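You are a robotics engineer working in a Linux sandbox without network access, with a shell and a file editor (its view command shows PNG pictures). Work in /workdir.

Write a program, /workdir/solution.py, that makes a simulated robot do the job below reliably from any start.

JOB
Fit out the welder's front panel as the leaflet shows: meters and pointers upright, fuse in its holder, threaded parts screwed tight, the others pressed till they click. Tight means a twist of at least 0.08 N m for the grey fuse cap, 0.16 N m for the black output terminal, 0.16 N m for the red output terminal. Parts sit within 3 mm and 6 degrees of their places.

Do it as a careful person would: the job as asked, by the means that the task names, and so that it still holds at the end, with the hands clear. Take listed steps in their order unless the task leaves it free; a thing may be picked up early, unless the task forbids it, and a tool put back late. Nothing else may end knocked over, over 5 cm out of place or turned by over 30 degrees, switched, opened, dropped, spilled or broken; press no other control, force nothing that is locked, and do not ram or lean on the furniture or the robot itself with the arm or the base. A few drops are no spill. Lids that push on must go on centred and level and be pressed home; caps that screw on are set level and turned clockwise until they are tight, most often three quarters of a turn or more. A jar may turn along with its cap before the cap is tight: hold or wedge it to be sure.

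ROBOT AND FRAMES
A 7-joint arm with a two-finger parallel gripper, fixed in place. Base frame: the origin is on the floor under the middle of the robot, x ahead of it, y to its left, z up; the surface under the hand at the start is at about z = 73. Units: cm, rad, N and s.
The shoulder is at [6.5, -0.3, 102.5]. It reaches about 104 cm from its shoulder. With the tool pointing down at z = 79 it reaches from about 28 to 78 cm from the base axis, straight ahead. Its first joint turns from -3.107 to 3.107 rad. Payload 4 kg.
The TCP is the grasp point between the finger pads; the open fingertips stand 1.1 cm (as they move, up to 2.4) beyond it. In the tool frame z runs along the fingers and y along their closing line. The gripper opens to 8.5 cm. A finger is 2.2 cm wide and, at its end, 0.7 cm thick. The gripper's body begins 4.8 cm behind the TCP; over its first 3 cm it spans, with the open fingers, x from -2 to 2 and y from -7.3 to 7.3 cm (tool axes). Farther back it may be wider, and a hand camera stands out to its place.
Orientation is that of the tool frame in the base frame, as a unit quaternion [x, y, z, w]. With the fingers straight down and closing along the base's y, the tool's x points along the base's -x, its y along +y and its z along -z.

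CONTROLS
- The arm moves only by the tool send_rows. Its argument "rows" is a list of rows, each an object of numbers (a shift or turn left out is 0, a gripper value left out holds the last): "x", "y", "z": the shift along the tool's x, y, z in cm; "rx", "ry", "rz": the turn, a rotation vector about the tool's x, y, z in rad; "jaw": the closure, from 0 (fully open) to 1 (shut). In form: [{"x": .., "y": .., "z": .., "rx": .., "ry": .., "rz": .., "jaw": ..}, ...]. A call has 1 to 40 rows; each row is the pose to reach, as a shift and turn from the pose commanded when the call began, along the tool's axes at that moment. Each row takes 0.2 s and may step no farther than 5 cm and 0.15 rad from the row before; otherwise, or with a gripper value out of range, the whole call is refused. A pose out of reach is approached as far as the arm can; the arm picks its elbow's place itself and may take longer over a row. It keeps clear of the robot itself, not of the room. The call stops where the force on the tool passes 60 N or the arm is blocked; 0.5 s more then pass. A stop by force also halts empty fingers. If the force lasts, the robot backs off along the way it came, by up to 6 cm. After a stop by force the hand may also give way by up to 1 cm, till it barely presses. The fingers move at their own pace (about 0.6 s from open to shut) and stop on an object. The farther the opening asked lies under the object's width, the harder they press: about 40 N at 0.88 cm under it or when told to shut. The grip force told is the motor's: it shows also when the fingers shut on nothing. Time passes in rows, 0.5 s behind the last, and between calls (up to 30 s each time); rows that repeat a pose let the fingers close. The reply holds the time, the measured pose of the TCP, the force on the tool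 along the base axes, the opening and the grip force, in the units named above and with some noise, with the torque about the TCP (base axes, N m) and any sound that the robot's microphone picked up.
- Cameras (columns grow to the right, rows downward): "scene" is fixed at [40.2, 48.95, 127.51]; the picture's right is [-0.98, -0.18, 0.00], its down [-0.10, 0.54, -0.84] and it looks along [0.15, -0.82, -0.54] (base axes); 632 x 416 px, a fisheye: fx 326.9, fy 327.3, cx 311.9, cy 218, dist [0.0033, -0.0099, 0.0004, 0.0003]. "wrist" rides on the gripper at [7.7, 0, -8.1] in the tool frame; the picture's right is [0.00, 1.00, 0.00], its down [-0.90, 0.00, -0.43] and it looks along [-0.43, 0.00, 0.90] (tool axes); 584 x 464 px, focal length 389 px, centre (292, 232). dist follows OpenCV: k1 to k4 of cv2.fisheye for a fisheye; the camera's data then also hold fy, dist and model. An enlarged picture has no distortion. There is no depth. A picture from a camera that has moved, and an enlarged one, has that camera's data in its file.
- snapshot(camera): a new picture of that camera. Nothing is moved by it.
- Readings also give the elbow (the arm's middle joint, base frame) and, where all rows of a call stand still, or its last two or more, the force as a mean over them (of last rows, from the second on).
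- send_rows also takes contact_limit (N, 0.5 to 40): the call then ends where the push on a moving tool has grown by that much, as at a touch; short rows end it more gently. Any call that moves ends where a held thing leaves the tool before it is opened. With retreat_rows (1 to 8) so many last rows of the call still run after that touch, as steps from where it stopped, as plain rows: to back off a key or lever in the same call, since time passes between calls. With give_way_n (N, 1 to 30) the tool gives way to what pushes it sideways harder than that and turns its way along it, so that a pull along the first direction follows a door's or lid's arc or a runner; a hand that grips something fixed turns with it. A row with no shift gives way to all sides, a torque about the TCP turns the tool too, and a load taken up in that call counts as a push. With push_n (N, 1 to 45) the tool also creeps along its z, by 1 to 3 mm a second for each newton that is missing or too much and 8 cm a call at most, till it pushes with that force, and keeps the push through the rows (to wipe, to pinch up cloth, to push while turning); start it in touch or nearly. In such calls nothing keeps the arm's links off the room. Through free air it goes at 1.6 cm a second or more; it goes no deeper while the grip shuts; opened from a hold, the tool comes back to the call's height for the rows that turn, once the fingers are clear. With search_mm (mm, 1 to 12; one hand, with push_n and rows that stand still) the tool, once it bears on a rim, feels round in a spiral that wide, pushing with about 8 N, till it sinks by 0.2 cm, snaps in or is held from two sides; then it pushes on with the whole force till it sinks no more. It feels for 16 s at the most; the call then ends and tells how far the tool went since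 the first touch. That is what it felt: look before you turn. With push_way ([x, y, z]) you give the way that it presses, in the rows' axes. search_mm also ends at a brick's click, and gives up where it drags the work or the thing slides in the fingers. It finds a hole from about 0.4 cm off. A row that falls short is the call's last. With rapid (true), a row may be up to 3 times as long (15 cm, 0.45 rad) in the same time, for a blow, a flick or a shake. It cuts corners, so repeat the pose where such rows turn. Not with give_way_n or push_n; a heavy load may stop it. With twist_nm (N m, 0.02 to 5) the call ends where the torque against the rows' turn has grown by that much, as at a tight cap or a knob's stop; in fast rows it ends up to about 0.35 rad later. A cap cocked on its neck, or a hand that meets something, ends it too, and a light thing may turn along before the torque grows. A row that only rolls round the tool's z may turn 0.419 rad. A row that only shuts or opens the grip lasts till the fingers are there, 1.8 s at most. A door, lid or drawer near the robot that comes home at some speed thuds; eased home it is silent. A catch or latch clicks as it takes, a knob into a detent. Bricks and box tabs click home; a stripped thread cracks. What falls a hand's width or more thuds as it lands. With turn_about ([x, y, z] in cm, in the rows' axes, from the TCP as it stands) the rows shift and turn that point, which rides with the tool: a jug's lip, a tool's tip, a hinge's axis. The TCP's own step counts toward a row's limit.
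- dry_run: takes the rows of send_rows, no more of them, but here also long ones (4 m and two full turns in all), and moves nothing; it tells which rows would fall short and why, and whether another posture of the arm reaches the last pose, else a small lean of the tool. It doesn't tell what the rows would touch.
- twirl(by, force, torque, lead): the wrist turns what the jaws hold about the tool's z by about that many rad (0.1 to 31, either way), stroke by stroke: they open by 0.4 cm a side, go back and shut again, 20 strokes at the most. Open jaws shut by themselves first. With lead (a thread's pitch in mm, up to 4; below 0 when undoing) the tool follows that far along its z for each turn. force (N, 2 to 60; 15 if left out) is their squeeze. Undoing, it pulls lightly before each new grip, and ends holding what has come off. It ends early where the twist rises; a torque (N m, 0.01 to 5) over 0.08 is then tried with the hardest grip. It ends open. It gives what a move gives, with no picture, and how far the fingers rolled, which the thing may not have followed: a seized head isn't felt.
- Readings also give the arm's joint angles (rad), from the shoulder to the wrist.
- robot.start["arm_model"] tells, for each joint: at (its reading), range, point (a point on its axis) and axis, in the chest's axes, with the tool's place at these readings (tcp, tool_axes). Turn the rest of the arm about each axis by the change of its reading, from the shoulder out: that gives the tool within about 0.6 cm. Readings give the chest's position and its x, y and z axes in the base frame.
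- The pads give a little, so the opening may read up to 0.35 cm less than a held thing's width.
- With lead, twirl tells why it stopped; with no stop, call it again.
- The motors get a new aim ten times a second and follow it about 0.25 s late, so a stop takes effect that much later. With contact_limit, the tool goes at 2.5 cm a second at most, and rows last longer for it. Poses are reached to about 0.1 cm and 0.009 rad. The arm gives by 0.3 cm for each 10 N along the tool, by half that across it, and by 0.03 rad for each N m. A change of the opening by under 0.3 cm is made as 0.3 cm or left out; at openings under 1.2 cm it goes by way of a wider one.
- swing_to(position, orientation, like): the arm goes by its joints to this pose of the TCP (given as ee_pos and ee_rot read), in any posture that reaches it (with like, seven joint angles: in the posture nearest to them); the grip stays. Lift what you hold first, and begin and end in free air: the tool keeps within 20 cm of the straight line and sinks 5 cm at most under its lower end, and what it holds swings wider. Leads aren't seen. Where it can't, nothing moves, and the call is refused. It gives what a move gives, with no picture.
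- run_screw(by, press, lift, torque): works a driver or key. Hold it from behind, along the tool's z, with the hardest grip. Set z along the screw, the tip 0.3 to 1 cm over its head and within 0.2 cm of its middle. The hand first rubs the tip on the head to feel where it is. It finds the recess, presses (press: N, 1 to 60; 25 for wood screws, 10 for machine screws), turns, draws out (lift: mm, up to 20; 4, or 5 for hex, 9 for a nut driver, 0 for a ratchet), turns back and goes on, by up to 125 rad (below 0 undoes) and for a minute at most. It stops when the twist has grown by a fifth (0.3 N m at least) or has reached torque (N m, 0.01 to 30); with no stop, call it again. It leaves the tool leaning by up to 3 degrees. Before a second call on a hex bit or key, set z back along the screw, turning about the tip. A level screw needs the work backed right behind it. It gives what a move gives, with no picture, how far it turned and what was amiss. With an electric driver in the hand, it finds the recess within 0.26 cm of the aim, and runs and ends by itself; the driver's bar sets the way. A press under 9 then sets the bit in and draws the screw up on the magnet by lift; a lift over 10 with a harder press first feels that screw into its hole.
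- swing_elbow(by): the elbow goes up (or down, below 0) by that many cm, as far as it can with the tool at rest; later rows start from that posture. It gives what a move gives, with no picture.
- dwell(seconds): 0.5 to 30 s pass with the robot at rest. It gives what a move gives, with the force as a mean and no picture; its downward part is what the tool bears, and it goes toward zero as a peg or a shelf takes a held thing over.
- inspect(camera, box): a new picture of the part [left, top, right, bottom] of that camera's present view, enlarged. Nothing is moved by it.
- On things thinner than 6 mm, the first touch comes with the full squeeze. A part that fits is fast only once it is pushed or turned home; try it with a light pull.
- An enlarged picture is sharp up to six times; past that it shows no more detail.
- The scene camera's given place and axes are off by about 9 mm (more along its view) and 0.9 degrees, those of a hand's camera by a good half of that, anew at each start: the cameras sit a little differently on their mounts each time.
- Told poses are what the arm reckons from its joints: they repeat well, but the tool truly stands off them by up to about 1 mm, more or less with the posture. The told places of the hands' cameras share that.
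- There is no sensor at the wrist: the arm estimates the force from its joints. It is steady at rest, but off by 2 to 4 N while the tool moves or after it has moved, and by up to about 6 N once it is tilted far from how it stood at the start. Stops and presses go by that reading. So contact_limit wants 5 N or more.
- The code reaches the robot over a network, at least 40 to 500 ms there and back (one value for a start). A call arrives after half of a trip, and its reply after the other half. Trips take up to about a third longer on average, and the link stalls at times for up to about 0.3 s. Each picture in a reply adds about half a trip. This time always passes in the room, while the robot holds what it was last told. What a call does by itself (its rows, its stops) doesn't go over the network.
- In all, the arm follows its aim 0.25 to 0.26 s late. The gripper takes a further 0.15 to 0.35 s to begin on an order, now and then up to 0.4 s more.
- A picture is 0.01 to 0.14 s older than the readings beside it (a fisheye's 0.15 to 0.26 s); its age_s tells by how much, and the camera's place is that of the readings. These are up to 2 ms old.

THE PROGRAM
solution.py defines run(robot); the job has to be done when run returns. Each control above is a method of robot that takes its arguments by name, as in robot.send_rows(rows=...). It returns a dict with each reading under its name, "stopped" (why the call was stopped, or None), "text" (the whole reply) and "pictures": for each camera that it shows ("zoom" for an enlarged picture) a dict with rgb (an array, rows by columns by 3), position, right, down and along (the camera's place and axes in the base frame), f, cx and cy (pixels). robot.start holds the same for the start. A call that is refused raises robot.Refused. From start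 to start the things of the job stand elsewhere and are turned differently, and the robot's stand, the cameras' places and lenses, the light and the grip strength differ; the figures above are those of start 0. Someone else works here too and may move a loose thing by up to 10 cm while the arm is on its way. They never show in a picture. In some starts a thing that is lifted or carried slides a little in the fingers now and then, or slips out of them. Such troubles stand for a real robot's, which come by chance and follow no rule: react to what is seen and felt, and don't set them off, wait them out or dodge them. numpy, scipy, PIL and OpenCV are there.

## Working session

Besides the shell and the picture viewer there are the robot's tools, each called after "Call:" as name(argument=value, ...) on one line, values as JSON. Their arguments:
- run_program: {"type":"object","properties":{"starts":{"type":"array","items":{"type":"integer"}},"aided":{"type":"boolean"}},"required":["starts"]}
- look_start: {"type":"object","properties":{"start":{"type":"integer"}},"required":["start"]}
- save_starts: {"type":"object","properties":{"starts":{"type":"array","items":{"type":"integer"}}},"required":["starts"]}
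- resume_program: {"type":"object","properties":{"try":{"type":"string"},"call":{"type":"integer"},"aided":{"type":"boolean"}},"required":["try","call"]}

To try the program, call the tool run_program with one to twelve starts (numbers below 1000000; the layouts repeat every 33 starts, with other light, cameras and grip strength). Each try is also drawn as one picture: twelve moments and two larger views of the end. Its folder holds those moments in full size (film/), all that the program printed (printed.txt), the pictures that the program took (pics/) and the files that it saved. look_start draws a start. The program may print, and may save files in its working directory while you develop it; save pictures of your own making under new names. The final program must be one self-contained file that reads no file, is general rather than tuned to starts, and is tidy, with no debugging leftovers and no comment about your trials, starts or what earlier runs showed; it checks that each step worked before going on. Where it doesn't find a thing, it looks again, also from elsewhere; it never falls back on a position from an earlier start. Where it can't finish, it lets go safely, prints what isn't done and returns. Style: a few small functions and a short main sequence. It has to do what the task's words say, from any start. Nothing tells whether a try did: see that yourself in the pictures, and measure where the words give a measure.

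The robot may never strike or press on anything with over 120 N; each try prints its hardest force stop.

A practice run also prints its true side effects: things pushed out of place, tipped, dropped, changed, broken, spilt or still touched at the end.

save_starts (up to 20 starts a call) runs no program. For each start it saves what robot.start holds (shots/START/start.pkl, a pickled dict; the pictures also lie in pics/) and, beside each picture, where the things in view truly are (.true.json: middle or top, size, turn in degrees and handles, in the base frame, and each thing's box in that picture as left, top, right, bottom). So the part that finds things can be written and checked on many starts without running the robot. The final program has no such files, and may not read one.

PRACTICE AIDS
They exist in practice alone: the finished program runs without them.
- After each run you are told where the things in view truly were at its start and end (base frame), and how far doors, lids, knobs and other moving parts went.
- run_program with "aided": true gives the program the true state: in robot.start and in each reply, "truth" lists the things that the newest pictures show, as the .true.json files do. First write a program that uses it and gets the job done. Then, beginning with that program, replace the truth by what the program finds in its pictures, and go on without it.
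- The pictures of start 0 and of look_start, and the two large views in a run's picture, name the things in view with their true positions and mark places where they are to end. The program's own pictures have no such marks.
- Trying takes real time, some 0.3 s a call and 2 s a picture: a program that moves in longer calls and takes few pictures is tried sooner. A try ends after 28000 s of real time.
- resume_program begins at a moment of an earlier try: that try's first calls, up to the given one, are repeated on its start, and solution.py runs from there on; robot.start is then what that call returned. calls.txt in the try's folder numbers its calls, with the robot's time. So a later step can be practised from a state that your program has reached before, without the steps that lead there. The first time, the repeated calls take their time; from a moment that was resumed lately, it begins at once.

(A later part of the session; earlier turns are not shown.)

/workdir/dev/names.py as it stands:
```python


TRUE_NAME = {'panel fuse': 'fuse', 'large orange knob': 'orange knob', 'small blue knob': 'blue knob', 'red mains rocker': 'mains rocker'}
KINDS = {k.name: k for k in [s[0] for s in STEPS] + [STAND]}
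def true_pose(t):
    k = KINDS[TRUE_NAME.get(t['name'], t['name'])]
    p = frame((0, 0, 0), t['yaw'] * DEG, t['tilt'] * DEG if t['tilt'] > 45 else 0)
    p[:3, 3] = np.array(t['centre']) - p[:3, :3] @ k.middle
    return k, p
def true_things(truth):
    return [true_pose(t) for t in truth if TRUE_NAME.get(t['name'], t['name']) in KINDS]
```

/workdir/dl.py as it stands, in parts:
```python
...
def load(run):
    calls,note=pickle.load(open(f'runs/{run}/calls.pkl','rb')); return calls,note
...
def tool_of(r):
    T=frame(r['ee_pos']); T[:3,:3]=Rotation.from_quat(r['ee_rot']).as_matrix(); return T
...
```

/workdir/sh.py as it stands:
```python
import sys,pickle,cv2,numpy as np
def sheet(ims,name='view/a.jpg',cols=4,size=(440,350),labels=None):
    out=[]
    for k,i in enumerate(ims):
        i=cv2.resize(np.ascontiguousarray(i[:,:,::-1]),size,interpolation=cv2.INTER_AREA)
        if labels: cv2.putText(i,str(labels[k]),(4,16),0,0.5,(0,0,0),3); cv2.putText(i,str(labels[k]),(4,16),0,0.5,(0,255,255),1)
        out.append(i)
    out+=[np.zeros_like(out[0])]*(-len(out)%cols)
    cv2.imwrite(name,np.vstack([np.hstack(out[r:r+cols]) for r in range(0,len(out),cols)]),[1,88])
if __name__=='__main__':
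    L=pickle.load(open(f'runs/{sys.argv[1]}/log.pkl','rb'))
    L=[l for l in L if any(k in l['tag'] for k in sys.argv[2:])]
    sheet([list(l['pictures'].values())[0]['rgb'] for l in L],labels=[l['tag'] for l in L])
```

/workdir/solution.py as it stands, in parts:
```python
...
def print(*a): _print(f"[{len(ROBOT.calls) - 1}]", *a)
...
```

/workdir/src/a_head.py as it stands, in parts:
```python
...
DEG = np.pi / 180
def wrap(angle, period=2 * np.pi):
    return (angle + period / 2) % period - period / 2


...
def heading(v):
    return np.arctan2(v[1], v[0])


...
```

Call:
run_program(starts=[5,6,9,10,11,12,19,25,30,18], aided=true)

```text
start 5: the program ran to its end; ended at 1104 s after 405 calls; force stops 0; side effects: none; picture: runs/019_start5/film.png
truly, at the start (base frame, cm): panel fuse middle [38.1, 42.9, 74.9], turned 46.0 degrees; square ammeter middle [20.2, 56.2, 74.5], turned -4.0 degrees; round voltmeter middle [69.1, 22.9, 74.5], turned 77.0 degrees; green pilot light middle [73.9, 12.2, 74.1], turned 179.0 degrees; yellow pilot light middle [29.5, 39.1, 74.1], turned -17.0 degrees; red pilot light middle [32.6, 22.0, 74.1], turned 158.0 degrees; large orange knob middle [53.1, 12.6, 74.0], turned -118.0 degrees; small blue knob middle [37.8, 14.2, 74.0], turned -93.0 degrees; small blue knob middle [66.8, 13.8, 74.0], turned 150.0 degrees; red mains rocker middle [24.3, 45.2, 74.5], turned 122.0 degrees; remote receptacle middle [20.4, 42.3, 74.3], turned -141.0 degrees; grey fuse cap middle [60.5, 17.2, 74.3], turned -109.0 degrees; black output terminal middle [42.5, 63.1, 74.6], turned -79.0 degrees; red output terminal middle [58.7, 7.8, 74.6], turned -83.0 degrees; fuse stand middle [24.4, 35.0, 73.8], turned -45.0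 degrees
truly, at the end (base frame, cm): square ammeter middle [51.3, 40.2, 76.7], turned -45.0 degrees; round voltmeter middle [57.8, 33.7, 76.7], turned -44.0 degrees; green pilot light middle [47.9, 36.8, 77.2], turned -145.0 degrees; yellow pilot light middle [51.2, 33.5, 77.2], turned -147.0 degrees; red pilot light middle [54.4, 30.3, 77.2], turned -156.0 degrees; large orange knob middle [47.2, 29.6, 78.2], turned -46.0 degrees; small blue knob middle [52.0, 24.7, 78.2], turned -46.0 degrees; small blue knob middle [42.4, 34.4, 78.2], turned -44.0 degrees; red mains rocker middle [39.2, 30.5, 76.9], turned -45.0 degrees; remote receptacle middle [48.2, 21.5, 76.9], turned -144.0 degrees; grey fuse cap middle [43.6, 25.9, 78.3], turned -106.0 degrees; black output terminal middle [36.7, 26.1, 77.0], turned -89.0 degrees; red output terminal middle [43.8, 19.0, 77.0], turned -53.0 degrees; panel leaflet middle [72.6, 45.2, 86.3], turned -51.0 degrees; fuse stand middle [24.4, 35.0, 73.8], turned -45.0 degrees
[405] real 601 cpu 101

start 6: the program ran to its end; ended at 1047 s after 406 calls; force stops 0; side effects: none; picture: runs/019_start6/film.png
truly, at the start (base frame, cm): panel fuse middle [48.2, 24.0, 74.9], turned 120.0 degrees; square ammeter middle [70.4, 38.2, 74.5], turned 73.0 degrees; round voltmeter middle [67.8, -9.6, 74.5], turned 158.0 degrees; green pilot light middle [61.4, 0.2, 74.1], turned -155.0 degrees; yellow pilot light middle [80.8, 35.5, 74.1], turned 116.0 degrees; red pilot light middle [64.1, 31.3, 74.1], turned -62.0 degrees; large orange knob middle [53.5, -6.5, 74.0], turned -92.0 degrees; small blue knob middle [53.9, 0.4, 74.0], turned 79.0 degrees; small blue knob middle [69.0, 3.2, 74.0], turned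 129.0 degrees; red mains rocker middle [54.8, 47.9, 74.5], turned 157.0 degrees; remote receptacle middle [59.3, 37.0, 74.3], turned 129.0 degrees; grey fuse cap middle [45.0, 9.4, 74.3], turned 107.0 degrees; black output terminal middle [46.4, 17.5, 74.6], turned 106.0 degrees; red output terminal middle [48.3, 3.4, 74.6], turned 102.0 degrees
truly, at the end (base frame, cm): square ammeter middle [74.7, 22.1, 76.7], turned -90.0 degrees; round voltmeter middle [74.7, 12.9, 76.7], turned -90.0 degrees; green pilot light middle [69.9, 22.1, 77.2], turned 171.0 degrees; yellow pilot light middle [69.9, 17.5, 77.2], turned -159.0 degrees; red pilot light middle [69.9, 12.9, 77.2], turned 179.0 degrees; large orange knob middle [64.3, 17.5, 78.2], turned -90.0 degrees; small blue knob middle [64.3, 10.7, 78.2], turned -88.0 degrees; small blue knob middle [64.3, 24.3, 78.2], turned -88.0 degrees; red mains rocker middle [59.3, 23.9, 76.9], turned -91.0 degrees; remote receptacle middle [59.3, 11.1, 76.9], turned 128.0 degrees; grey fuse cap middle [59.1, 17.5, 78.3], turned 110.0 degrees; black output terminal middle [54.4, 22.5, 77.0], turned 92.0 degrees; red output terminal middle [54.4, 12.5, 77.0], turned 135.0 degrees; fuse stand middle [52.0, 37.5, 73.8], turned -90.0 degrees; panel leaflet middle [97.2, 7.3, 86.3], turned -94.0 degrees
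[267] red pilot light: it slipped out of the fingers
[406] real 572 cpu 95

start 9: the program ran to its end; ended at 1042 s after 387 calls; force stops 0; side effects: none; picture: runs/019_start9/film.png
truly, at the start (base frame, cm): square ammeter middle [62.1, 41.6, 74.5], turned 157.0 degrees; round voltmeter middle [55.5, -12.5, 74.5], turned 44.0 degrees; green pilot light middle [63.2, -13.6, 74.1], turned -6.0 degrees; yellow pilot light middle [71.5, 29.4, 74.1], turned 43.0 degrees; red pilot light middle [75.3, 39.3, 74.1], turned -49.0 degrees; large orange knob middle [45.9, -19.8, 74.0], turned -85.0 degrees; small blue knob middle [47.1, -7.7, 74.0], turned -107.0 degrees; small blue knob middle [63.1, -9.0, 74.0], turned 74.0 degrees; red mains rocker middle [61.9, 33.9, 74.5], turned -100.0 degrees; remote receptacle middle [35.6, 13.8, 74.3], turned -129.0 degrees; grey fuse cap middle [51.6, -24.5, 74.3], turned -178.0 degrees; black output terminal middle [57.7, 25.4, 74.6], turned 169.0 degrees; red output terminal middle [71.6, -13.6, 74.6], turned 172.0 degrees
truly, at the end (base frame, cm): square ammeter middle [64.7, 12.1, 76.7], turned -90.0 degrees; round voltmeter middle [64.7, 2.9, 76.7], turned -90.0 degrees; green pilot light middle [59.9, 12.1, 77.2], turned 135.0 degrees; yellow pilot light middle [59.9, 7.5, 77.2], turned 155.0 degrees; red pilot light middle [59.9, 2.9, 77.2], turned 80.0 degrees; large orange knob middle [54.3, 7.5, 78.2], turned -90.0 degrees; small blue knob middle [54.3, 14.3, 78.2], turned -88.0 degrees; small blue knob middle [54.3, 0.7, 78.2], turned -89.0 degrees; red mains rocker middle [49.3, 13.9, 76.9], turned -89.0 degrees; remote receptacle middle [49.3, 1.1, 76.9], turned -127.0 degrees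; grey fuse cap middle [49.1, 7.5, 78.3], turned -174.0 degrees; black output terminal middle [44.4, 12.5, 77.0], turned 139.0 degrees; red output terminal middle [44.4, 2.5, 77.0], turned 157.0 degrees; fuse stand middle [42.0, 27.5, 73.8], turned -90.0 degrees; panel leaflet middle [87.6, 7.6, 86.3], turned -92.0 degrees
truly, parts that move: meter welder power switch turns from 0 (shut) to 60 (open) degrees: -0 at the start, -0 to -0 on the way, -0 at the end
[155] green pilot light: it slipped out of the fingers
[263] red pilot light: it slipped out of the fingers
[387] real 601 cpu 113

start 10: the program ran to its end; ended at 876 s after 342 calls; force stops 0; side effects: none; picture: runs/019_start10/film.png
truly, at the start (base frame, cm): panel fuse middle [46.9, 38.5, 74.9], turned 23.0 degrees; square ammeter middle [37.6, 34.5, 74.5], turned -18.0 degrees; round voltmeter middle [74.4, 16.7, 74.5], turned -60.0 degrees; green pilot light middle [71.1, -4.7, 74.1], turned -106.0 degrees; yellow pilot light middle [47.8, 55.3, 74.1], turned -68.0 degrees; red pilot light middle [48.5, 45.8, 74.1], turned -121.0 degrees; large orange knob middle [62.9, 7.7, 74.0], turned 125.0 degrees; small blue knob middle [63.3, -1.7, 74.0], turned -162.0 degrees; small blue knob middle [48.8, 2.9, 74.0], turned -33.0 degrees; red mains rocker middle [42.1, 48.8, 74.5], turned -147.0 degrees; remote receptacle middle [29.5, 38.9, 74.3], turned 58.0 degrees; grey fuse cap middle [69.1, 1.7, 74.3], turned 149.0 degrees; black output terminal middle [53.7, 49.5, 74.6], turned -123.0 degrees; red output terminal middle [45.3, 8.4, 74.6], turned -156.0 degrees; fuse stand middle [31.5, 27.9, 73.8], turned -45.0 degrees
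truly, at the end (base frame, cm): square ammeter middle [58.4, 33.1, 76.7], turned -45.0 degrees; round voltmeter middle [64.9, 26.6, 76.7], turned -45.0 degrees; green pilot light middle [55.0, 29.7, 77.2], turned -146.0 degrees; yellow pilot light middle [58.3, 26.5, 77.2], turned -180.0 degrees; red pilot light middle [61.5, 23.2, 77.2], turned -156.0 degrees; large orange knob middle [54.3, 22.5, 78.2], turned -45.0 degrees; small blue knob middle [49.5, 27.3, 78.2], turned -46.0 degrees; small blue knob middle [59.1, 17.7, 78.2], turned -45.0 degrees; red mains rocker middle [46.2, 23.5, 76.9], turned -45.0 degrees; remote receptacle middle [55.3, 14.4, 76.9], turned 59.0 degrees; grey fuse cap middle [50.6, 18.8, 78.3], turned 152.0 degrees; black output terminal middle [43.8, 19.0, 77.0], turned -121.0 degrees; red output terminal middle [50.8, 12.0, 77.0], turned -109.0 degrees; fuse stand middle [31.5, 27.9, 73.8], turned -45.0 degrees; panel leaflet middle [81.7, 45.4, 86.3], turned -43.0 degrees
[342] real 496 cpu 78

start 11: the program ran to its end; ended at 903 s after 344 calls; force stops 0; side effects: none; picture: runs/019_start11/film.png
truly, at the start (base frame, cm): panel fuse middle [38.6, 32.0, 74.9], turned 143.0 degrees; square ammeter middle [24.1, 56.8, 74.5], turned -152.0 degrees; round voltmeter middle [76.4, 34.9, 74.5], turned 57.0 degrees; green pilot light middle [69.8, 14.3, 74.1], turned -139.0 degrees; yellow pilot light middle [53.1, 63.4, 74.1], turned -171.0 degrees; red pilot light middle [35.3, 37.6, 74.1], turned 89.0 degrees; large orange knob middle [62.8, 22.5, 74.0], turned 60.0 degrees; small blue knob middle [61.3, 9.0, 74.0], turned 33.0 degrees; small blue knob middle [75.4, 20.1, 74.0], turned 160.0 degrees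; red mains rocker middle [26.2, 46.2, 74.5], turned 99.0 degrees; remote receptacle middle [35.4, 50.4, 74.3], turned -51.0 degrees; grey fuse cap middle [58.3, 15.0, 74.3], turned 6.0 degrees; black output terminal middle [40.2, 58.0, 74.6], turned 80.0 degrees; red output terminal middle [71.1, 24.8, 74.6], turned 100.0 degrees; fuse stand middle [31.4, 42.1, 73.8], turned -45.0 degrees
truly, at the end (base frame, cm): square ammeter middle [58.4, 47.3, 76.7], turned -45.0 degrees; round voltmeter middle [64.9, 40.8, 76.7], turned -45.0 degrees; green pilot light middle [55.0, 43.9, 77.2], turned -143.0 degrees; yellow pilot light middle [58.2, 40.6, 77.2], turned -77.0 degrees; red pilot light middle [61.5, 37.4, 77.2], turned -138.0 degrees; large orange knob middle [54.3, 36.6, 78.2], turned -46.0 degrees; small blue knob middle [59.1, 31.8, 78.2], turned -42.0 degrees; small blue knob middle [49.5, 41.5, 78.2], turned -45.0 degrees; red mains rocker middle [46.2, 37.6, 76.9], turned -45.0 degrees; remote receptacle middle [55.3, 28.6, 76.9], turned -51.0 degrees; grey fuse cap middle [50.6, 33.0, 78.3], turned 9.0 degrees; black output terminal middle [43.8, 33.2, 77.0], turned 81.0 degrees; red output terminal middle [50.8, 26.1, 77.0], turned 101.0 degrees; fuse stand middle [31.4, 42.1, 73.8], turned -45.0 degrees; panel leaflet middle [83.1, 55.9, 86.3], turned -40.0 degrees
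[344] real 471 cpu 74

start 12: the program ran to its end; ended at 901 s after 380 calls; force stops 0; side effects: none; picture: runs/019_start12/film.png
truly, at the start (base frame, cm): panel fuse middle [46.0, 27.0, 74.9], turned -166.0 degrees; square ammeter middle [56.2, 44.1, 74.5], turned 110.0 degrees; round voltmeter middle [33.8, -10.4, 74.5], turned -47.0 degrees; green pilot light middle [70.7, -15.8, 74.1], turned 90.0 degrees; yellow pilot light middle [68.8, 50.6, 74.1], turned -74.0 degrees; red pilot light middle [50.4, 34.7, 74.1], turned -74.0 degrees; large orange knob middle [45.2, -13.2, 74.0], turned -28.0 degrees; small blue knob middle [44.2, -6.6, 74.0], turned 165.0 degrees; small blue knob middle [31.7, 12.0, 74.0], turned -11.0 degrees; red mains rocker middle [64.2, 33.5, 74.5], turned 140.0 degrees; remote receptacle middle [35.9, 40.0, 74.3], turned 173.0 degrees; grey fuse cap middle [31.9, -3.4, 74.3], turned 112.0 degrees; black output terminal middle [64.3, 39.7, 74.6], turned -86.0 degrees; red output terminal middle [29.9, -18.4, 74.6], turned -37.0 degrees; panel leaflet middle [80.8, 10.1, 86.3], turned -85.0 degrees
truly, at the end (base frame, cm): square ammeter middle [59.7, 17.1, 76.7], turned -90.0 degrees; round voltmeter middle [59.7, 7.9, 76.7], turned -90.0 degrees; green pilot light middle [54.9, 17.1, 77.2], turned -155.0 degrees; yellow pilot light middle [54.9, 12.5, 77.2], turned -166.0 degrees; red pilot light middle [54.9, 7.9, 77.2], turned 163.0 degrees; large orange knob middle [49.3, 12.5, 78.2], turned -90.0 degrees; small blue knob middle [49.3, 5.7, 78.2], turned -95.0 degrees; small blue knob middle [49.3, 19.3, 78.2], turned -91.0 degrees; red mains rocker middle [44.3, 18.9, 76.9], turned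 -91.0 degrees; remote receptacle middle [44.3, 6.1, 76.9], turned 172.0 degrees; grey fuse cap middle [44.1, 12.5, 78.3], turned 115.0 degrees; black output terminal middle [39.4, 17.5, 77.0], turned -83.0 degrees; red output terminal middle [39.4, 7.5, 77.0], turned -34.0 degrees; panel leaflet middle [80.8, 10.1, 86.3], turned -85.0 degrees; fuse stand middle [37.0, 32.5, 73.8], turned -90.0 degrees
[380] real 554 cpu 105

start 19: the program ran to its end; ended at 1229 s after 535 calls; force stops 0; side effects: none; picture: runs/019_start19/film.png
truly, at the start (base frame, cm): square ammeter middle [69.9, 32.9, 74.5], turned 25.0 degrees; round voltmeter middle [67.3, -5.5, 74.5], turned -38.0 degrees; green pilot light middle [51.2, -19.9, 74.1], turned 39.0 degrees; yellow pilot light middle [52.2, 37.8, 74.1], turned -141.0 degrees; red pilot light middle [63.8, 42.1, 74.1], turned 167.0 degrees; large orange knob middle [58.3, -4.5, 74.0], turned 156.0 degrees; small blue knob middle [53.3, -10.2, 74.0], turned 35.0 degrees; small blue knob middle [43.9, 18.4, 74.0], turned -53.0 degrees; red mains rocker middle [61.0, 30.9, 74.5], turned -120.0 degrees; remote receptacle middle [72.9, 44.3, 74.3], turned 41.0 degrees; grey fuse cap middle [43.5, -16.2, 74.3], turned -50.0 degrees; black output terminal middle [78.7, 32.1, 74.6], turned -166.0 degrees; red output terminal middle [47.0, -8.5, 74.6], turned 174.0 degrees
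truly, at the end (base frame, cm): square ammeter middle [69.7, 17.1, 76.7], turned -89.0 degrees; round voltmeter middle [69.7, 7.9, 76.7], turned -90.0 degrees; green pilot light middle [64.9, 17.1, 77.2], turned -175.0 degrees; yellow pilot light middle [64.9, 12.5, 77.2], turned -133.0 degrees; red pilot light middle [64.9, 7.9, 77.2], turned -105.0 degrees; large orange knob middle [59.3, 12.5, 78.2], turned -90.0 degrees; small blue knob middle [59.3, 19.3, 78.2], turned -91.0 degrees; small blue knob middle [59.3, 5.7, 78.2], turned -90.0 degrees; red mains rocker middle [54.3, 18.9, 76.9], turned -90.0 degrees; remote receptacle middle [54.3, 6.1, 76.9], turned 34.0 degrees; grey fuse cap middle [54.1, 12.5, 78.3], turned -48.0 degrees; black output terminal middle [49.4, 17.5, 77.0], turned -89.0 degrees; red output terminal middle [49.4, 7.5, 77.0], turned -120.0 degrees; fuse stand middle [47.0, 32.5, 73.8], turned -90.0 degrees; panel leaflet middle [93.6, 3.4, 86.3], turned -93.0 degrees
[112] red output terminal: it does not show between the fingers
[275] red pilot light: it slipped out of the fingers
[301] red pilot light: the jaws did not close on it
[343] red pilot light: it slipped out of the fingers
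[384] red pilot light: it slipped out of the fingers
[535] real 666 cpu 118

start 25: the program ran to its end; ended at 898 s after 350 calls; force stops 0; side effects: none; picture: runs/019_start25/film.png
truly, at the start (base frame, cm): panel fuse middle [55.1, 17.4, 74.9], turned -66.0 degrees; square ammeter middle [54.3, 30.0, 74.5], turned 165.0 degrees; round voltmeter middle [64.5, -16.3, 74.5], turned -117.0 degrees; green pilot light middle [57.9, -20.3, 74.1], turned -6.0 degrees; red pilot light middle [68.3, 44.8, 74.1], turned -123.0 degrees; large orange knob middle [53.1, -26.6, 74.0], turned 67.0 degrees; small blue knob middle [43.8, -18.7, 74.0], turned -114.0 degrees; small blue knob middle [73.1, -26.9, 74.0], turned 25.0 degrees; red mains rocker middle [66.7, 19.2, 74.5], turned -164.0 degrees; remote receptacle middle [60.4, 36.8, 74.3], turned 16.0 degrees; grey fuse cap middle [42.2, -1.2, 74.3], turned 99.0 degrees; black output terminal middle [43.6, 30.1, 74.6], turned 178.0 degrees; red output terminal middle [40.9, 10.5, 74.6], turned 124.0 degrees
truly, at the end (base frame, cm): square ammeter middle [69.7, 7.1, 76.7], turned -90.0 degrees; round voltmeter middle [69.7, -2.1, 76.7], turned -90.0 degrees; green pilot light middle [64.9, 7.1, 77.2], turned -177.0 degrees; yellow pilot light middle [64.9, 2.5, 77.2], turned -115.0 degrees; red pilot light middle [64.9, -2.1, 77.2], turned 176.0 degrees; large orange knob middle [59.3, 2.5, 78.2], turned -92.0 degrees; small blue knob middle [59.3, -4.3, 78.2], turned -91.0 degrees; small blue knob middle [59.3, 9.3, 78.2], turned -90.0 degrees; red mains rocker middle [54.3, 8.9, 76.9], turned -90.0 degrees; remote receptacle middle [54.3, -3.9, 76.9], turned 15.0 degrees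; grey fuse cap middle [54.1, 2.5, 78.3], turned 101.0 degrees; black output terminal middle [49.4, 7.5, 77.0], turned 179.0 degrees; red output terminal middle [49.4, -2.5, 77.0], turned 95.0 degrees; fuse stand middle [47.0, 22.5, 73.8], turned -90.0 degrees; panel leaflet middle [93.6, -4.1, 86.3], turned -95.0 degrees
[350] real 496 cpu 74

start 30: the program ran to its end; ended at 1041 s after 415 calls; force stops 0; side effects: none; picture: runs/019_start30/film.png
truly, at the start (base frame, cm): panel fuse middle [62.5, 28.0, 74.9], turned -170.0 degrees; square ammeter middle [57.6, 42.5, 74.5], turned -140.0 degrees; round voltmeter middle [73.5, -6.5, 74.5], turned -118.0 degrees; green pilot light middle [65.3, -9.2, 74.1], turned 89.0 degrees; yellow pilot light middle [47.3, 42.0, 74.1], turned 60.0 degrees; red pilot light middle [74.5, 29.8, 74.1], turned -72.0 degrees; large orange knob middle [48.1, -8.3, 74.0], turned -121.0 degrees; small blue knob middle [44.8, -18.6, 74.0], turned 151.0 degrees; small blue knob middle [45.2, -2.3, 74.0], turned -19.0 degrees; red mains rocker middle [63.0, 52.0, 74.5], turned -164.0 degrees; remote receptacle middle [76.5, 51.1, 74.3], turned 31.0 degrees; grey fuse cap middle [59.9, -16.7, 74.3], turned -38.0 degrees; black output terminal middle [40.4, 18.1, 74.6], turned 115.0 degrees; red output terminal middle [58.1, -6.7, 74.6], turned 50.0 degrees
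truly, at the end (base frame, cm): square ammeter middle [69.7, 17.1, 76.7], turned -90.0 degrees; round voltmeter middle [69.7, 7.9, 76.7], turned -90.0 degrees; green pilot light middle [64.9, 17.1, 77.2], turned 131.0 degrees; yellow pilot light middle [64.9, 12.5, 77.2], turned 167.0 degrees; red pilot light middle [64.9, 7.9, 77.2], turned -178.0 degrees; large orange knob middle [59.3, 12.5, 78.2], turned -90.0 degrees; small blue knob middle [59.3, 5.7, 78.2], turned -89.0 degrees; small blue knob middle [59.3, 19.3, 78.2], turned -89.0 degrees; red mains rocker middle [54.3, 18.9, 76.9], turned -90.0 degrees; remote receptacle middle [54.3, 6.1, 76.9], turned 10.0 degrees; grey fuse cap middle [54.1, 12.5, 78.3], turned -38.0 degrees; black output terminal middle [49.4, 17.5, 77.0], turned 85.0 degrees; red output terminal middle [49.4, 7.5, 77.0], turned 98.0 degrees; panel leaflet middle [89.7, 3.6, 86.3], turned -93.0 degrees; fuse stand middle [47.0, 32.5, 73.8], turned -90.0 degrees
[415] real 560 cpu 92

start 18: the program ran to its end; ended at 3 s after 3 calls; force stops 0; side effects: none; picture: runs/019_start18/film.png
truly, at the start (base frame, cm): square ammeter middle [-1.7, 67.4, 74.5], turned -131.0 degrees; round voltmeter middle [32.3, 20.4, 74.5], turned -84.0 degrees; green pilot light middle [37.8, 26.2, 74.1], turned 75.0 degrees; yellow pilot light middle [8.2, 64.6, 74.1], turned 128.0 degrees; red pilot light middle [-11.1, 68.7, 74.1], turned 65.0 degrees; large orange knob middle [46.1, 39.0, 74.0], turned -28.0 degrees; small blue knob middle [46.8, 49.5, 74.0], turned -53.0 degrees; small blue knob middle [32.0, 34.2, 74.0], turned -3.0 degrees; red mains rocker middle [27.1, 85.7, 74.5], turned 154.0 degrees; remote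 receptacle middle [6.6, 74.7, 74.3], turned -51.0 degrees; grey fuse cap middle [26.7, 28.2, 74.3], turned -52.0 degrees; black output terminal middle [20.5, 70.0, 74.6], turned -17.0 degrees; red output terminal middle [5.4, 47.2, 74.6], turned -161.0 degrees; fuse stand middle [3.2, 56.2, 73.8], turned -45.0 degrees
truly, at the end (base frame, cm): panel fuse middle [14.0, 59.3, 74.9], turned -39.0 degrees; square ammeter middle [-1.7, 67.4, 74.5], turned -131.0 degrees; round voltmeter middle [32.3, 20.4, 74.5], turned -84.0 degrees; green pilot light middle [37.8, 26.2, 74.1], turned 75.0 degrees; yellow pilot light middle [8.2, 64.6, 74.1], turned 128.0 degrees; red pilot light middle [-11.1, 68.7, 74.1], turned 65.0 degrees; large orange knob middle [46.1, 39.0, 74.0], turned -28.0 degrees; small blue knob middle [46.8, 49.5, 74.0], turned -53.0 degrees; small blue knob middle [32.0, 34.2, 74.0], turned -3.0 degrees; red mains rocker middle [27.1, 85.7, 74.5], turned 154.0 degrees; remote receptacle middle [6.6, 74.7, 74.3], turned -51.0 degrees; grey fuse cap middle [26.7, 28.2, 74.3], turned -52.0 degrees; black output terminal middle [20.5, 70.0, 74.6], turned -17.0 degrees; red output terminal middle [5.4, 47.2, 74.6], turned -161.0 degrees; fuse stand middle [3.2, 56.2, 73.8], turned -45.0 degrees
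[3] it found no way there; nothing moved
[3] Not fitted: fuse, grey fuse cap, black output terminal, red output terminal, square ammeter, round voltmeter, green pilot light, yellow pilot light, red pilot light, remote receptacle, mains rocker, blue knob, orange knob, blue knob
[3] real 1 cpu 0
```

```bash
cd /workdir; export OMP_NUM_THREADS=1; cp solution.py sol_019.py; python3 tr.py 019_start18 0 4 q | cut -c1-200; python3 - <<'E'
import pickle,numpy as np
for s in range(33):
    r=pickle.load(open(f'shots/{s}/start.pkl','rb')); print(s,np.round(r['ee_pos']).tolist(),np.round(r['joint angles'],1).tolist())
print(r['arm_model'])
E
```

```text
0 [28.0, 42.0, 99.0] [1.1, 0.4, -0.0, 1.5, 0.0, 1.2, 2.0]
1 [46.0, -1.0, 106.0] [0.9, 0.6, 1.7, 1.6, -0.6, 1.6, -2.4]
2 [45.0, -9.0, 108.0] [0.0, 0.2, 0.3, 1.5, -0.1, 1.4, -2.8]
3 [32.0, -33.0, 106.0] [-0.9, 0.3, 0.0, 1.5, -0.0, 1.4, -2.2]
4 [48.0, -19.0, 103.0] [0.0, 0.4, 0.7, 1.4, -0.3, 1.4, -2.5]
5 [21.0, 42.0, 105.0] [1.2, 0.3, -0.0, 1.4, 0.0, 1.4, 1.9]
6 [46.0, -5.0, 104.0] [2.1, -0.8, 1.4, 1.6, 0.8, 1.6, 2.4]
7 [47.0, -11.0, 102.0] [0.4, 0.4, 0.9, 1.6, -0.3, 1.3, -2.5]
8 [45.0, 11.0, 107.0] [-0.5, 0.4, -1.1, 1.5, 0.4, 1.5, 2.5]
9 [52.0, -15.0, 103.0] [0.1, 0.5, 0.7, 1.4, -0.3, 1.4, -2.5]
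10 [21.0, 37.0, 102.0] [1.2, 0.2, -0.0, 1.7, 0.0, 1.2, 2.0]
11 [9.0, 37.0, 109.0] [1.5, 0.1, 0.0, 1.6, 0.0, 1.4, 1.7]
12 [55.0, -0.0, 101.0] [-0.6, 0.9, -1.4, 1.3, 0.9, 1.6, 2.5]
13 [34.0, 31.0, 108.0] [0.8, 0.3, 0.0, 1.5, 0.0, 1.4, 2.3]
14 [45.0, 9.0, 104.0] [-0.5, 0.4, -1.1, 1.6, 0.4, 1.4, 2.5]
15 [46.0, -1.0, 104.0] [0.9, 0.6, 1.6, 1.6, -0.6, 1.5, -2.4]
16 [22.0, 37.0, 107.0] [1.1, 0.2, -0.0, 1.5, 0.0, 1.4, 2.0]
17 [24.0, 39.0, 105.0] [1.1, 0.3, -0.0, 1.5, 0.0, 1.4, 2.0]
18 [-7.0, 44.0, 102.0] [1.6, 0.4, -0.4, 1.4, 0.2, 1.3, 1.1]
19 [46.0, -12.0, 102.0] [0.4, 0.4, 0.9, 1.6, -0.3, 1.3, -2.5]
20 [46.0, 14.0, 105.0] [-0.3, 0.5, -1.0, 1.5, 0.4, 1.4, 2.4]
21 [54.0, 15.0, 107.0] [-0.0, 0.6, -0.7, 1.2, 0.3, 1.5, 2.6]
22 [46.0, -5.0, 106.0] [2.1, -0.8, 1.4, 1.6, 0.8, 1.7, 2.5]
23 [38.0, -26.0, 109.0] [-0.5, 0.2, 0.2, 1.4, -0.1, 1.5, -2.4]
24 [-9.0, 45.0, 99.0] [1.6, 0.5, -0.4, 1.5, 0.2, 1.2, 1.1]
25 [43.0, -31.0, 101.0] [-0.6, 0.4, 0.2, 1.4, -0.1, 1.3, -2.4]
26 [44.0, 12.0, 108.0] [-0.5, 0.4, -1.2, 1.5, 0.4, 1.5, 2.5]
27 [43.0, 7.0, 108.0] [-0.7, 0.4, -1.3, 1.5, 0.4, 1.5, 2.5]
28 [21.0, 41.0, 109.0] [1.2, 0.3, -0.0, 1.4, 0.0, 1.5, 1.9]
29 [47.0, -28.0, 103.0] [-0.3, 0.5, 0.5, 1.3, -0.2, 1.4, -2.3]
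30 [46.0, 2.0, 109.0] [-0.8, 0.7, -1.6, 1.5, 0.7, 1.7, 2.4]
31 [43.0, 15.0, 106.0] [-0.1, 0.3, -0.7, 1.5, 0.2, 1.4, 2.6]
32 [37.0, 22.0, 109.0] [0.2, 0.2, -0.5, 1.5, 0.1, 1.5, 2.4]
{'at': [0.17628, 0.19949, -0.52342, 1.51128, 0.10071, 1.45595, 2.43945], 'range': [[-3.05433, 3.05433], [-2.19911, 2.19911], [-3.05433, 3.05433], [0.03491, 2.53073], [-3.05433, 3.05433], [-2.04204, 2.04204], [-3.05433, 3.05433]], 'point': [[6.0, 0.0, -12.84], [6.09, -0.53, 0.0], [10.31, -0.43, 20.62], [14.01, 0.79, 41.3], [29.41, 14.66, 39.01], [37.44, 21.48, 37.81], [37.45, 21.5, 21.06]], 'axis': [[0.0, 0.0, 1.0], [-0.1754, 0.9845, 0.0], [-0.1951, -0.0348, -0.9802], [-0.6342, 0.7668, 0.0991], [-0.7584, -0.6419, 0.1132], [-0.6461, 0.7632, -0.0008], [-0.0016, -0.0003, 1.0]], 'slides': [False, False, False, False, False, False, False], 'tcp': [37.48, 21.5, 6.86], 'tool_axes': [[-1.0, -0.0003, -0.0016], [-0.0003, 1.0, 0.0003], [0.0016, 0.0003, -1.0]]}Traceback (most recent call last):
  File "/workdir/tr.py", line 16, in <module>
    if n!='snapshot': print(i,tag.split('|')[1].split('<')[0] if not tag.split('|')[1].startswith('travel') else tag.split('|')[1].split('<')[1],s.replace(', ',' '),tr.replace(', ',' '),r.get('refused',''))
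                                                                     ~~~~~~~~~~~~~~^^^
IndexError: list index out of range
```

```bash
cd /workdir; export OMP_NUM_THREADS=1; cat > t32.py <<'E'
"knob spin errors: hover estimate, in-hand estimate, true error before descent, at the end"
from dl import *
for run in sys.argv[1:]:
    calls,note=load(run); cal=[m[2][0] for m in note if m[0]=='calibrate']
    if not cal: continue
    py=heading(cal[0][1][:3,0])/DEG; out=[]
    def tr(k,name):
        while 'ee_pos' not in calls[k][2]: k-=1
        p=np.array(calls[k][2]['ee_pos']); T=[t for t in calls[k][2].get('truth',[]) if name.split()[0] in t['name'] and 'knob' in t['name']]
        return min(T,key=lambda t:np.linalg.norm(np.array(t['centre'])-p))['yaw'] if T else np.nan,tool_of(calls[k][2])
    for m in note:
        if m[0]=='see_held' and 'knob' in m[2][0]:
            k=m[1]; y,T=tr(k,m[2][0]); e0=wrap(heading((T@m[2][1])[:3,0])-y*DEG)/DEG; e1=wrap(heading((T@m[2][2])[:3,0])-y*DEG)/DEG
            j=k
            while j<len(calls)-1 and 'let_go' not in calls[j][3]: j+=1
            pre=[i for i in range(k,j) if 'press' in calls[i][3]]
            if not pre: continue
            out.append(f"{m[2][0][0]}{k}: {e0:+.1f} {e1:+.1f} pre{wrap((tr(pre[0]-1,m[2][0])[0]-py)*DEG)/DEG:+.0f} end{wrap((tr(j,m[2][0])[0]-py)*DEG)/DEG:+.0f} |")
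    print(run[2:],*out)
E
python3 t32.py $(cd runs; ls -d 017* 018* 019*)
```

```text
7_start22 b377: -3.4 -0.9 pre+1 end+1 | o394: +1.5 -0.4 pre+0 end-1 | b411: -2.1 -0.4 pre+0 end+0 |
7_start29 b397: +2.7 +1.5 pre-2 end-2 | o414: +0.1 +0.7 pre-1 end+0 | b432: +0.5 +0.5 pre-1 end-1 |
7_start3 b431: -0.3 +0.8 pre-1 end-1 | o448: +0.1 -1.1 pre+1 end+2 | b466: +0.0 -2.2 pre+1 end+1 |
7_start7 b396: -0.2 -0.5 pre+0 end+0 | o413: +1.7 -0.6 pre+0 end-1 | b430: +1.6 -0.7 pre+0 end+1 |
8_start0 b300: -0.1 +0.5 pre-0 end-0 | o317: +0.9 -0.2 pre-0 end-0 | b334: -0.7 -1.9 pre+2 end+2 |
8_start10
8_start2 b336: +2.1 +1.0 pre-1 end+0 | o354: -1.2 -0.1 pre+0 end+0 | b372: +2.7 +2.7 pre-2 end-2 |
8_start4 b321: -2.9 -2.9 pre+3 end+3 | o338: +0.1 +0.1 pre-0 end+1 | b356: -1.9 -0.7 pre+1 end+1 |
8_start5
8_start6
8_start8 b354: +1.1 +1.1 pre-1 end-1 | o372: +6.9 -1.1 pre+1 end-2 | b389: +2.4 -0.1 pre-0 end-0 |
9_start10 b298: +1.4 +1.4 pre-1 end-1 | o316: +0.1 +0.6 pre-0 end-0 | b334: -1.9 -0.2 pre-0 end-0 |
9_start11 b301: +1.4 +0.3 pre-0 end-0 | o319: +1.4 +0.3 pre-0 end-1 | b336: -2.0 -3.1 pre+3 end+3 |
9_start12 b338: +2.8 +1.7 pre-2 end-2 | o355: -0.1 +1.0 pre-1 end-1 | b372: +4.6 +1.2 pre-1 end-6 |
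9_start19 b492: -0.8 +0.9 pre-1 end-1 | o510: -0.1 +0.5 pre-0 end-0 | b527: -1.9 -0.2 pre-0 end-0 |
9_start25 b307: -0.8 -0.8 pre-0 end-0 | o324: +1.0 +1.0 pre-1 end-2 | b342: +0.1 +1.2 pre-1 end-1 |
9_start30 b373: -0.9 -2.0 pre+2 end+1 | o390: -0.1 -0.1 pre+0 end+0 | b407: +2.1 -1.3 pre+1 end+1 |
9_start5 b361: +16.0 +0.6 pre+0 end+1 | o379: +0.8 +1.4 pre-1 end-1 | b397: +2.3 +1.7 pre-1 end-1 |
9_start6 b363: -3.0 -1.8 pre+1 end+2 | o381: -0.3 +0.8 pre-0 end-0 | b398: +0.7 -1.5 pre+2 end+2 |
9_start9 b345: -3.3 -2.1 pre+2 end+2 | o362: -2.0 -0.9 pre+0 end+0 | b379: +1.0 -0.4 pre+1 end+1 |
```

```bash
cd /workdir; export OMP_NUM_THREADS=1; cat runs/019_start18/calls.txt | cut -c1-300; python3 - <<'E'
import pickle,numpy as np
c,n=pickle.load(open('runs/019_start18/calls.pkl','rb'))
for x in c: print(x[0],{k:v for k,v in x[1].items() if k!='rows'},x[2].get('ee_pos'),x[2].get('joint angles'),x[2].get('refused'))
c,n=pickle.load(open('runs/019_start12/calls.pkl','rb'))
for x in c[374:378]: print(x[2]['text'][:700]); print()
E
python3 tr.py 019_start12 366 380 q | cut -c1-190
```

```text
1 1.4 s send_rows
2 2.5 s send_rows
start {} [-7.49, 43.86, 102.35] [1.59, 0.414, -0.414, 1.447, 0.168, 1.316, 1.126] None
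send_rows {} [-7.49, 43.86, 102.36] [1.59, 0.414, -0.414, 1.447, 0.168, 1.316, 1.126] None
send_rows {} [-8.15, 45.89, 108.0] [1.614, 0.442, -0.422, 1.222, 0.175, 1.513, 1.133] None
swing_to {'position': [-8.110975307503335, 45.87897531409165, 108.0], 'orientation': [0.5941470136928853, 0.8043564670715506, 3.6381011927097535e-17, -4.925262863863239e-17], 'like': [1.8691831040571958, 0.5, 0.0, 1.4, 0.0, 1.1, 0.0]} None None it found no way there; nothing moved
time_s: 890.2
ee_pos: [49.37, 5.73, 81.89]
ee_rot: [0.683, 0.73, -0.001, 0.001]
wrist_force: [-3.7, 1.1, 3.6]
moment: [0.0, -0.56, -0.13]
finger_gap: 2.4
gripper_force: 17.9
joint angles: [0.12, 0.602, -0.012, 1.852, 0.014, 0.688, 1.496]
elbow: [29.69, 2.29, 137.1]
joints allow a turn about the tool's z of: [5.585, -2.618]
chest position: [-0.01, -0.01, 102.48]
chest axes: [[1.0, 0.0, 0.0], [0.0, 1.0, 0.0], [0.0, 0.0, 1.0]]

time_s: 891.3
ee_pos: [49.37, 5.71, 81.89]
ee_rot: [0.683, 0.73, -0.001, 0.001]
wrist_force: [-3.7, 1.1, 3.7]
mean force: [-3.74, 1.1, 3.66]
moment: [-0.01, -0.57, -0.12]
finger_gap: 2.4
gripper_force: 34.3
joint angles: [0.12, 0.604, -0.012, 1.852, 0.014, 0.688, 1.496]
elbow: [29.8, 2.29, 137.11]
joints allow a turn about the tool's z of: [5.585, -2.618]
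chest position: [-0.01, -0.01, 102.48]
chest axes: [[1.0, 0.0, 0.0], [0.0, 1.0, 0.0], [0.0, 0.0, 1.0]]

time_s: 897.0
ee_pos: [49.3, 5.51, 79.38]
ee_rot: [0.681, 0.733, 0.0, 0.0]
wrist_force: [-3.8, -1.9, 3.6]
mean force: [-5.49, -0.27, 15.85]
moment: [0.33, -0.54, 0.07]
finger_gap: 2.35
gripper_force: 34.1
joint angles: [0.108, 0.651, -0.024, 1.873, 0.024, 0.618, 1.496]
elbow: [31.42, 2.19, 136.0]
joints allow a turn about the tool's z of: [5.585, -2.618]
the tool went since the first touch: [-0.13, -0.14, -2.05]
chest position: [-0.01, -0.01, 102.48]
chest axes: [[1.0, 0.0, 0.0], [0.0, 1.0, 0.0], [0.0, 0.0, 1.0]]
heard: snap
stopped in row 2: it sank and bears again, or is held from two sides; the commanded pose is now the measured one

time_s: 898.0
ee_pos: [49.3, 5.51, 79.38]
ee_rot: [0.681, 0.733, 0.0, 0.0]
wrist_force: [-4.2, -1.7, 3.1]
mean force: [-4.1, -1.81, 3.25]
moment: [0.33, -0.53, 0.05]
finger_gap: 2.35
gripper_force: 34.1
joint angles: [0.108, 0.651, -0.024, 1.873, 0.024, 0.618, 1.496]
elbow: [31.4, 2.18, 135.9]
chest position: [-0.01, -0.01, 102.48]
chest axes: [[1.0, 0.0, 0.0], [0.0, 1.0, 0.0], [0.0, 0.0, 1.0]]

366 take t879 [44.11 -6.6 80.98] y-10 t-0 g4.04 Fz1  q[0.1 0.6 0.4 2.0 -0.4 0.6 0.4] T[44.2 -6.6 74.0] 165 0 
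367 take t881 [44.1 -6.52 75.93] y-10 t0 g4.04 Fz2  q[0.1 0.7 0.4 2.1 -0.5 0.5 0.5] T[44.2 -6.6 74.0] 165 0 
369 set_gap t883 [44.13 -6.6 75.97] y-11 t0 g2.40 Fz2  q[0.1 0.7 0.4 2.1 -0.5 0.5 0.5] T[44.3 -6.6 74.0] 165 0 
370 lift t884 [44.17 -6.59 83.25] y-11 t0 g2.40 Fz0  q[0.2 0.5 0.5 2.0 -0.4 0.7 0.4] T[44.3 -6.6 81.3] 165 0 
371 line_up t888 [49.36 5.68 83.22] y90 t0 g2.40 Fz2  q[0.1 0.6 0.0 1.8 -0.0 0.7 1.5] T[49.3 5.9 81.2] -94 0 
373 line_up t889 [49.36 5.63 83.36] y94 t-0 g2.40 Fz1  q[0.1 0.6 -0.0 1.8 0.0 0.7 1.5] T[49.4 5.8 81.4] -90 0 
374 insert t890 [49.37 5.73 81.89] y94 t-0 g2.40 Fz4  q[0.1 0.6 -0.0 1.9 0.0 0.7 1.5] T[49.4 5.9 79.9] -90 0 
375 set_gap t891 [49.37 5.71 81.89] y94 t-0 g2.40 Fz4  q[0.1 0.6 -0.0 1.9 0.0 0.7 1.5] T[49.4 5.9 79.9] -90 0 
376 press t897 [49.3 5.51 79.38] y94 t0 g2.35 Fz4 went: [-0.13 -0.14 -2.05] heard: snap stop 2: it sank and bears again o q[0.1 0.7 -0.0 1.9 0.0 0.6 1.5] T[49.3 5.7 78.2] -95 0 
377 wait t898 [49.3 5.51 79.38] y94 t0 g2.35 Fz3  q[0.1 0.7 -0.0 1.9 0.0 0.6 1.5] T[49.3 5.7 78.2] -95 0 
378 set_gap t899 [49.3 5.51 79.37] y94 t0 g3.17 Fz3  q[0.1 0.7 -0.0 1.9 0.0 0.6 1.5] T[49.3 5.7 78.2] -95 0 
379 let_go t900 [49.39 5.51 87.37] y94 t-0 g3.17 Fz0  q[0.1 0.5 -0.0 1.8 0.0 0.8 1.5] T[49.3 5.7 78.2] -95 0 
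```

```bash
cd /workdir; cat > solution.py <<'E'
def show(r,what):
    t=[(t['centre'],t['yaw']) for t in r.get('truth',[]) if 'blue' in t['name']]
    print(what,r['time_s'],r['ee_pos'],r['wrist_force'],r['finger_gap'],[l for l in r['text'].split('\n') if any(k in l for k in('heard','stopped','touch'))],t)
def run(robot):
    show(robot.start,'start')
    show(robot.send_rows(rows=[{}]*2,push_n=8,search_mm=3),'search')
    robot.snapshot(camera='wrist')
    show(robot.dwell(seconds=.5),'wait')
    show(robot.send_rows(rows=[{'rz':-0.08}]*2),'turn')
    robot.inspect(camera='wrist',box=[222,210,362,350])
    show(robot.send_rows(rows=[{}]*12,push_n=36),'push')
    show(robot.send_rows(rows=[{'jaw':.6}]),'open')
    show(robot.send_rows(rows=[{'z':-4}]),'up')
E
```

```text
(no output)
```

Call:
resume_program(try="019_start12", call=375, aided=true)

```text
start 12: the program ran to its end; ended at 905 s after 8 calls; force stops 0; side effects: none; picture: runs/020_start12/film.png
truly, at the start (base frame, cm): panel fuse middle [46.0, 27.0, 74.9], turned -166.0 degrees; square ammeter middle [56.2, 44.1, 74.5], turned 110.0 degrees; round voltmeter middle [33.8, -10.4, 74.5], turned -47.0 degrees; green pilot light middle [70.7, -15.8, 74.1], turned 90.0 degrees; yellow pilot light middle [68.8, 50.6, 74.1], turned -74.0 degrees; red pilot light middle [50.4, 34.7, 74.1], turned -74.0 degrees; large orange knob middle [45.2, -13.2, 74.0], turned -28.0 degrees; small blue knob middle [44.2, -6.6, 74.0], turned 165.0 degrees; small blue knob middle [31.7, 12.0, 74.0], turned -11.0 degrees; red mains rocker middle [64.2, 33.5, 74.5], turned 140.0 degrees; remote receptacle middle [35.9, 40.0, 74.3], turned 173.0 degrees; grey fuse cap middle [31.9, -3.4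, 74.3], turned 112.0 degrees; black output terminal middle [64.3, 39.7, 74.6], turned -86.0 degrees; red output terminal middle [29.9, -18.4, 74.6], turned -37.0 degrees; panel leaflet middle [80.8, 10.1, 86.3], turned -85.0 degrees
truly, at the end (base frame, cm): square ammeter middle [59.7, 17.1, 76.7], turned -90.0 degrees; round voltmeter middle [59.7, 7.9, 76.7], turned -90.0 degrees; yellow pilot light middle [54.9, 12.5, 77.2], turned -166.0 degrees; red pilot light middle [54.9, 7.9, 77.2], turned 163.0 degrees; large orange knob middle [49.3, 12.5, 78.2], turned -90.0 degrees; small blue knob middle [49.3, 5.7, 78.2], turned -91.0 degrees; red mains rocker middle [44.3, 18.9, 76.9], turned -91.0 degrees; remote receptacle middle [44.3, 6.1, 76.9], turned 172.0 degrees; grey fuse cap middle [44.1, 12.5, 78.3], turned 115.0 degrees; black output terminal middle [39.4, 17.5, 77.0], turned -83.0 degrees; red output terminal middle [39.4, 7.5, 77.0], turned -34.0 degrees; fuse stand middle [37.0, 32.5, 73.8], turned -90.0 degrees; panel leaflet middle [80.8, 10.1, 86.3], turned -85.0 degrees
start 891.3 [49.4, 5.7, 81.89] [-3.7, 1.1, 3.7] 2.4 [] [([49.4, 5.9, 79.9], -90.0), ([49.3, 19.3, 78.2], -91.0)]
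search 897.5 [49.29, 5.55, 80.3] [-4.2, -1.9, 2.0] 2.4 ['the tool went since the first touch: [-0.16, -0.12, -1.12]', 'stopped in row 2: it sank and bears again, or is held from two sides; the commanded pose is now the measured one'] [([49.3, 5.7, 78.3], -90.0), ([49.3, 19.3, 78.2], -91.0)]
wait 898.6 [49.32, 5.56, 80.3] [-4.0, -1.5, 1.6] 2.4 [] [([49.3, 5.7, 78.3], -90.0), ([49.3, 19.3, 78.2], -91.0)]
turn 899.6 [49.31, 5.56, 80.3] [-4.2, 1.1, 1.3] 2.4 [] [([49.3, 5.7, 78.3], -86.0), ([49.3, 19.3, 78.2], -91.0)]
push 902.7 [49.31, 5.54, 79.37] [-13.1, -1.4, 36.8] 2.35 ['heard: snap'] [([49.3, 5.7, 78.2], -91.0), ([49.3, 19.3, 78.2], -91.0)]
open 904.7 [49.31, 5.54, 79.37] [-3.3, 0.5, 2.6] 3.36 [] [([49.3, 5.7, 78.2], -91.0), ([49.3, 19.3, 78.2], -91.0)]
up 905.4 [49.3, 5.56, 81.87] [-4.2, 1.1, 0.5] 3.36 [] [([49.3, 5.7, 78.2], -91.0), ([49.3, 19.3, 78.2], -91.0)]
```

```bash
cd /workdir; cat > solution.py <<'E'
def show(r,what):
    t=[(t['centre'],t['yaw']) for t in r.get('truth',[]) if 'blue' in t['name']][:1]
    print(what,r['ee_pos'],r['wrist_force'],r['finger_gap'],[l for l in r['text'].split('\n') if any(k in l for k in('heard','stopped'))],t)
def run(robot):
    show(robot.send_rows(rows=[{}]*2,push_n=8,search_mm=3),'search')
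    for f in (11,14,17,20,24,28,32,36):
        show(robot.send_rows(rows=[{}]*8,push_n=f),f'push {f}')
E
export OMP_NUM_THREADS=1; cat > t33.py <<'E'
"how far the fingers slid on each part in its press"
from dl import *
R={}
for run in sys.argv[1:]:
    calls,note=load(run)
    for i,c in enumerate(calls):
        if c[3].split('|')[-1].startswith('press') and 'snap' in c[2].get('text',''):
            name=c[3].split('|')[0]; T=[t for t in calls[i-1][2].get('truth',[]) if TRUE_NAME.get(t['name'],t['name'])==name]
            if not T: continue
            p=np.array(calls[i-1][2]['ee_pos']); t0=min(T,key=lambda t:np.linalg.norm(t['centre']-p))
            T=[t for t in c[2].get('truth',[]) if TRUE_NAME.get(t['name'],t['name'])==name]
            if not T: continue
            t1=min(T,key=lambda t:np.linalg.norm(t['centre']-p))
            R.setdefault(name,[]).append(f"{(p[2]-t0['centre'][2])-(c[2]['ee_pos'][2]-t1['centre'][2]):.1f}/{wrap((t1['yaw']-t0['yaw'])*DEG)/DEG:.0f}")
for k,v in R.items(): print(k,*v)
E
python3 t33.py $(cd runs; ls -d 018* 019*)
```

```text
square ammeter 0.0/0 0.0/0 0.1/0 0.1/-1 0.0/0 -0.0/0 0.0/0 -0.0/1 0.1/0 0.0/1 0.1/0 -0.0/0 -0.0/0 -0.0/-1 -0.0/0
round voltmeter 0.0/1 0.0/0 -0.0/0 -0.1/1 -0.0/1 0.0/1 0.0/0 0.1/0 0.0/0 0.1/0 0.1/0 -0.0/0 0.1/1 -0.0/0 0.1/0
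green pilot light 0.1/0 0.1/0 0.1/-1 0.0/0 0.0/-1 0.1/0 0.1/0 0.0/0 0.0/1 0.0/0 0.0/1 0.0/0 0.1/0 -0.0/0 0.0/0
yellow pilot light 0.1/1 0.0/0 0.1/0 0.1/1 -0.0/0 -0.0/1 0.0/0 0.0/-1 0.1/0 -0.0/0 0.1/0 0.1/0 0.0/0 0.0/1
red pilot light 0.1/0 0.0/0 0.0/1 0.0/0 0.1/-1 0.0/1 0.0/-1 0.0/0 0.0/0 0.0/0 0.0/1 0.1/1 -0.0/1 -0.0/0 0.0/0
remote receptacle 0.0/1 0.1/0 0.0/1 0.1/0 0.1/0 0.1/0 -0.0/0 0.2/-1 0.0/1 0.0/-1 -0.0/1 0.1/0 -0.0/0 0.1/2
mains rocker 0.0/0 -0.0/0 0.0/0 0.0/0 0.0/0 0.0/0 0.0/1 -0.0/-1 0.0/0 -0.0/0 0.0/0 -0.0/0 0.0/-1
blue knob 0.1/0 0.1/0 0.1/1 0.1/0 0.2/0 0.8/0 0.7/0 0.7/0 0.1/0 0.0/0 0.1/0 0.0/0 0.1/0 0.8/-5 0.2/0 0.2/0 0.1/0 0.7/0 0.1/-1 0.1/0 0.2/0 0.2/0 0.0/0 0.0/0 0.1/0 0.8/0
orange knob 0.0/0 0.1/0 0.8/1 0.7/-3 0.1/0 0.2/-1 0.2/0 0.1/0 0.2/-1 0.1/0 0.8/0 -0.0/0 0.2/0
```

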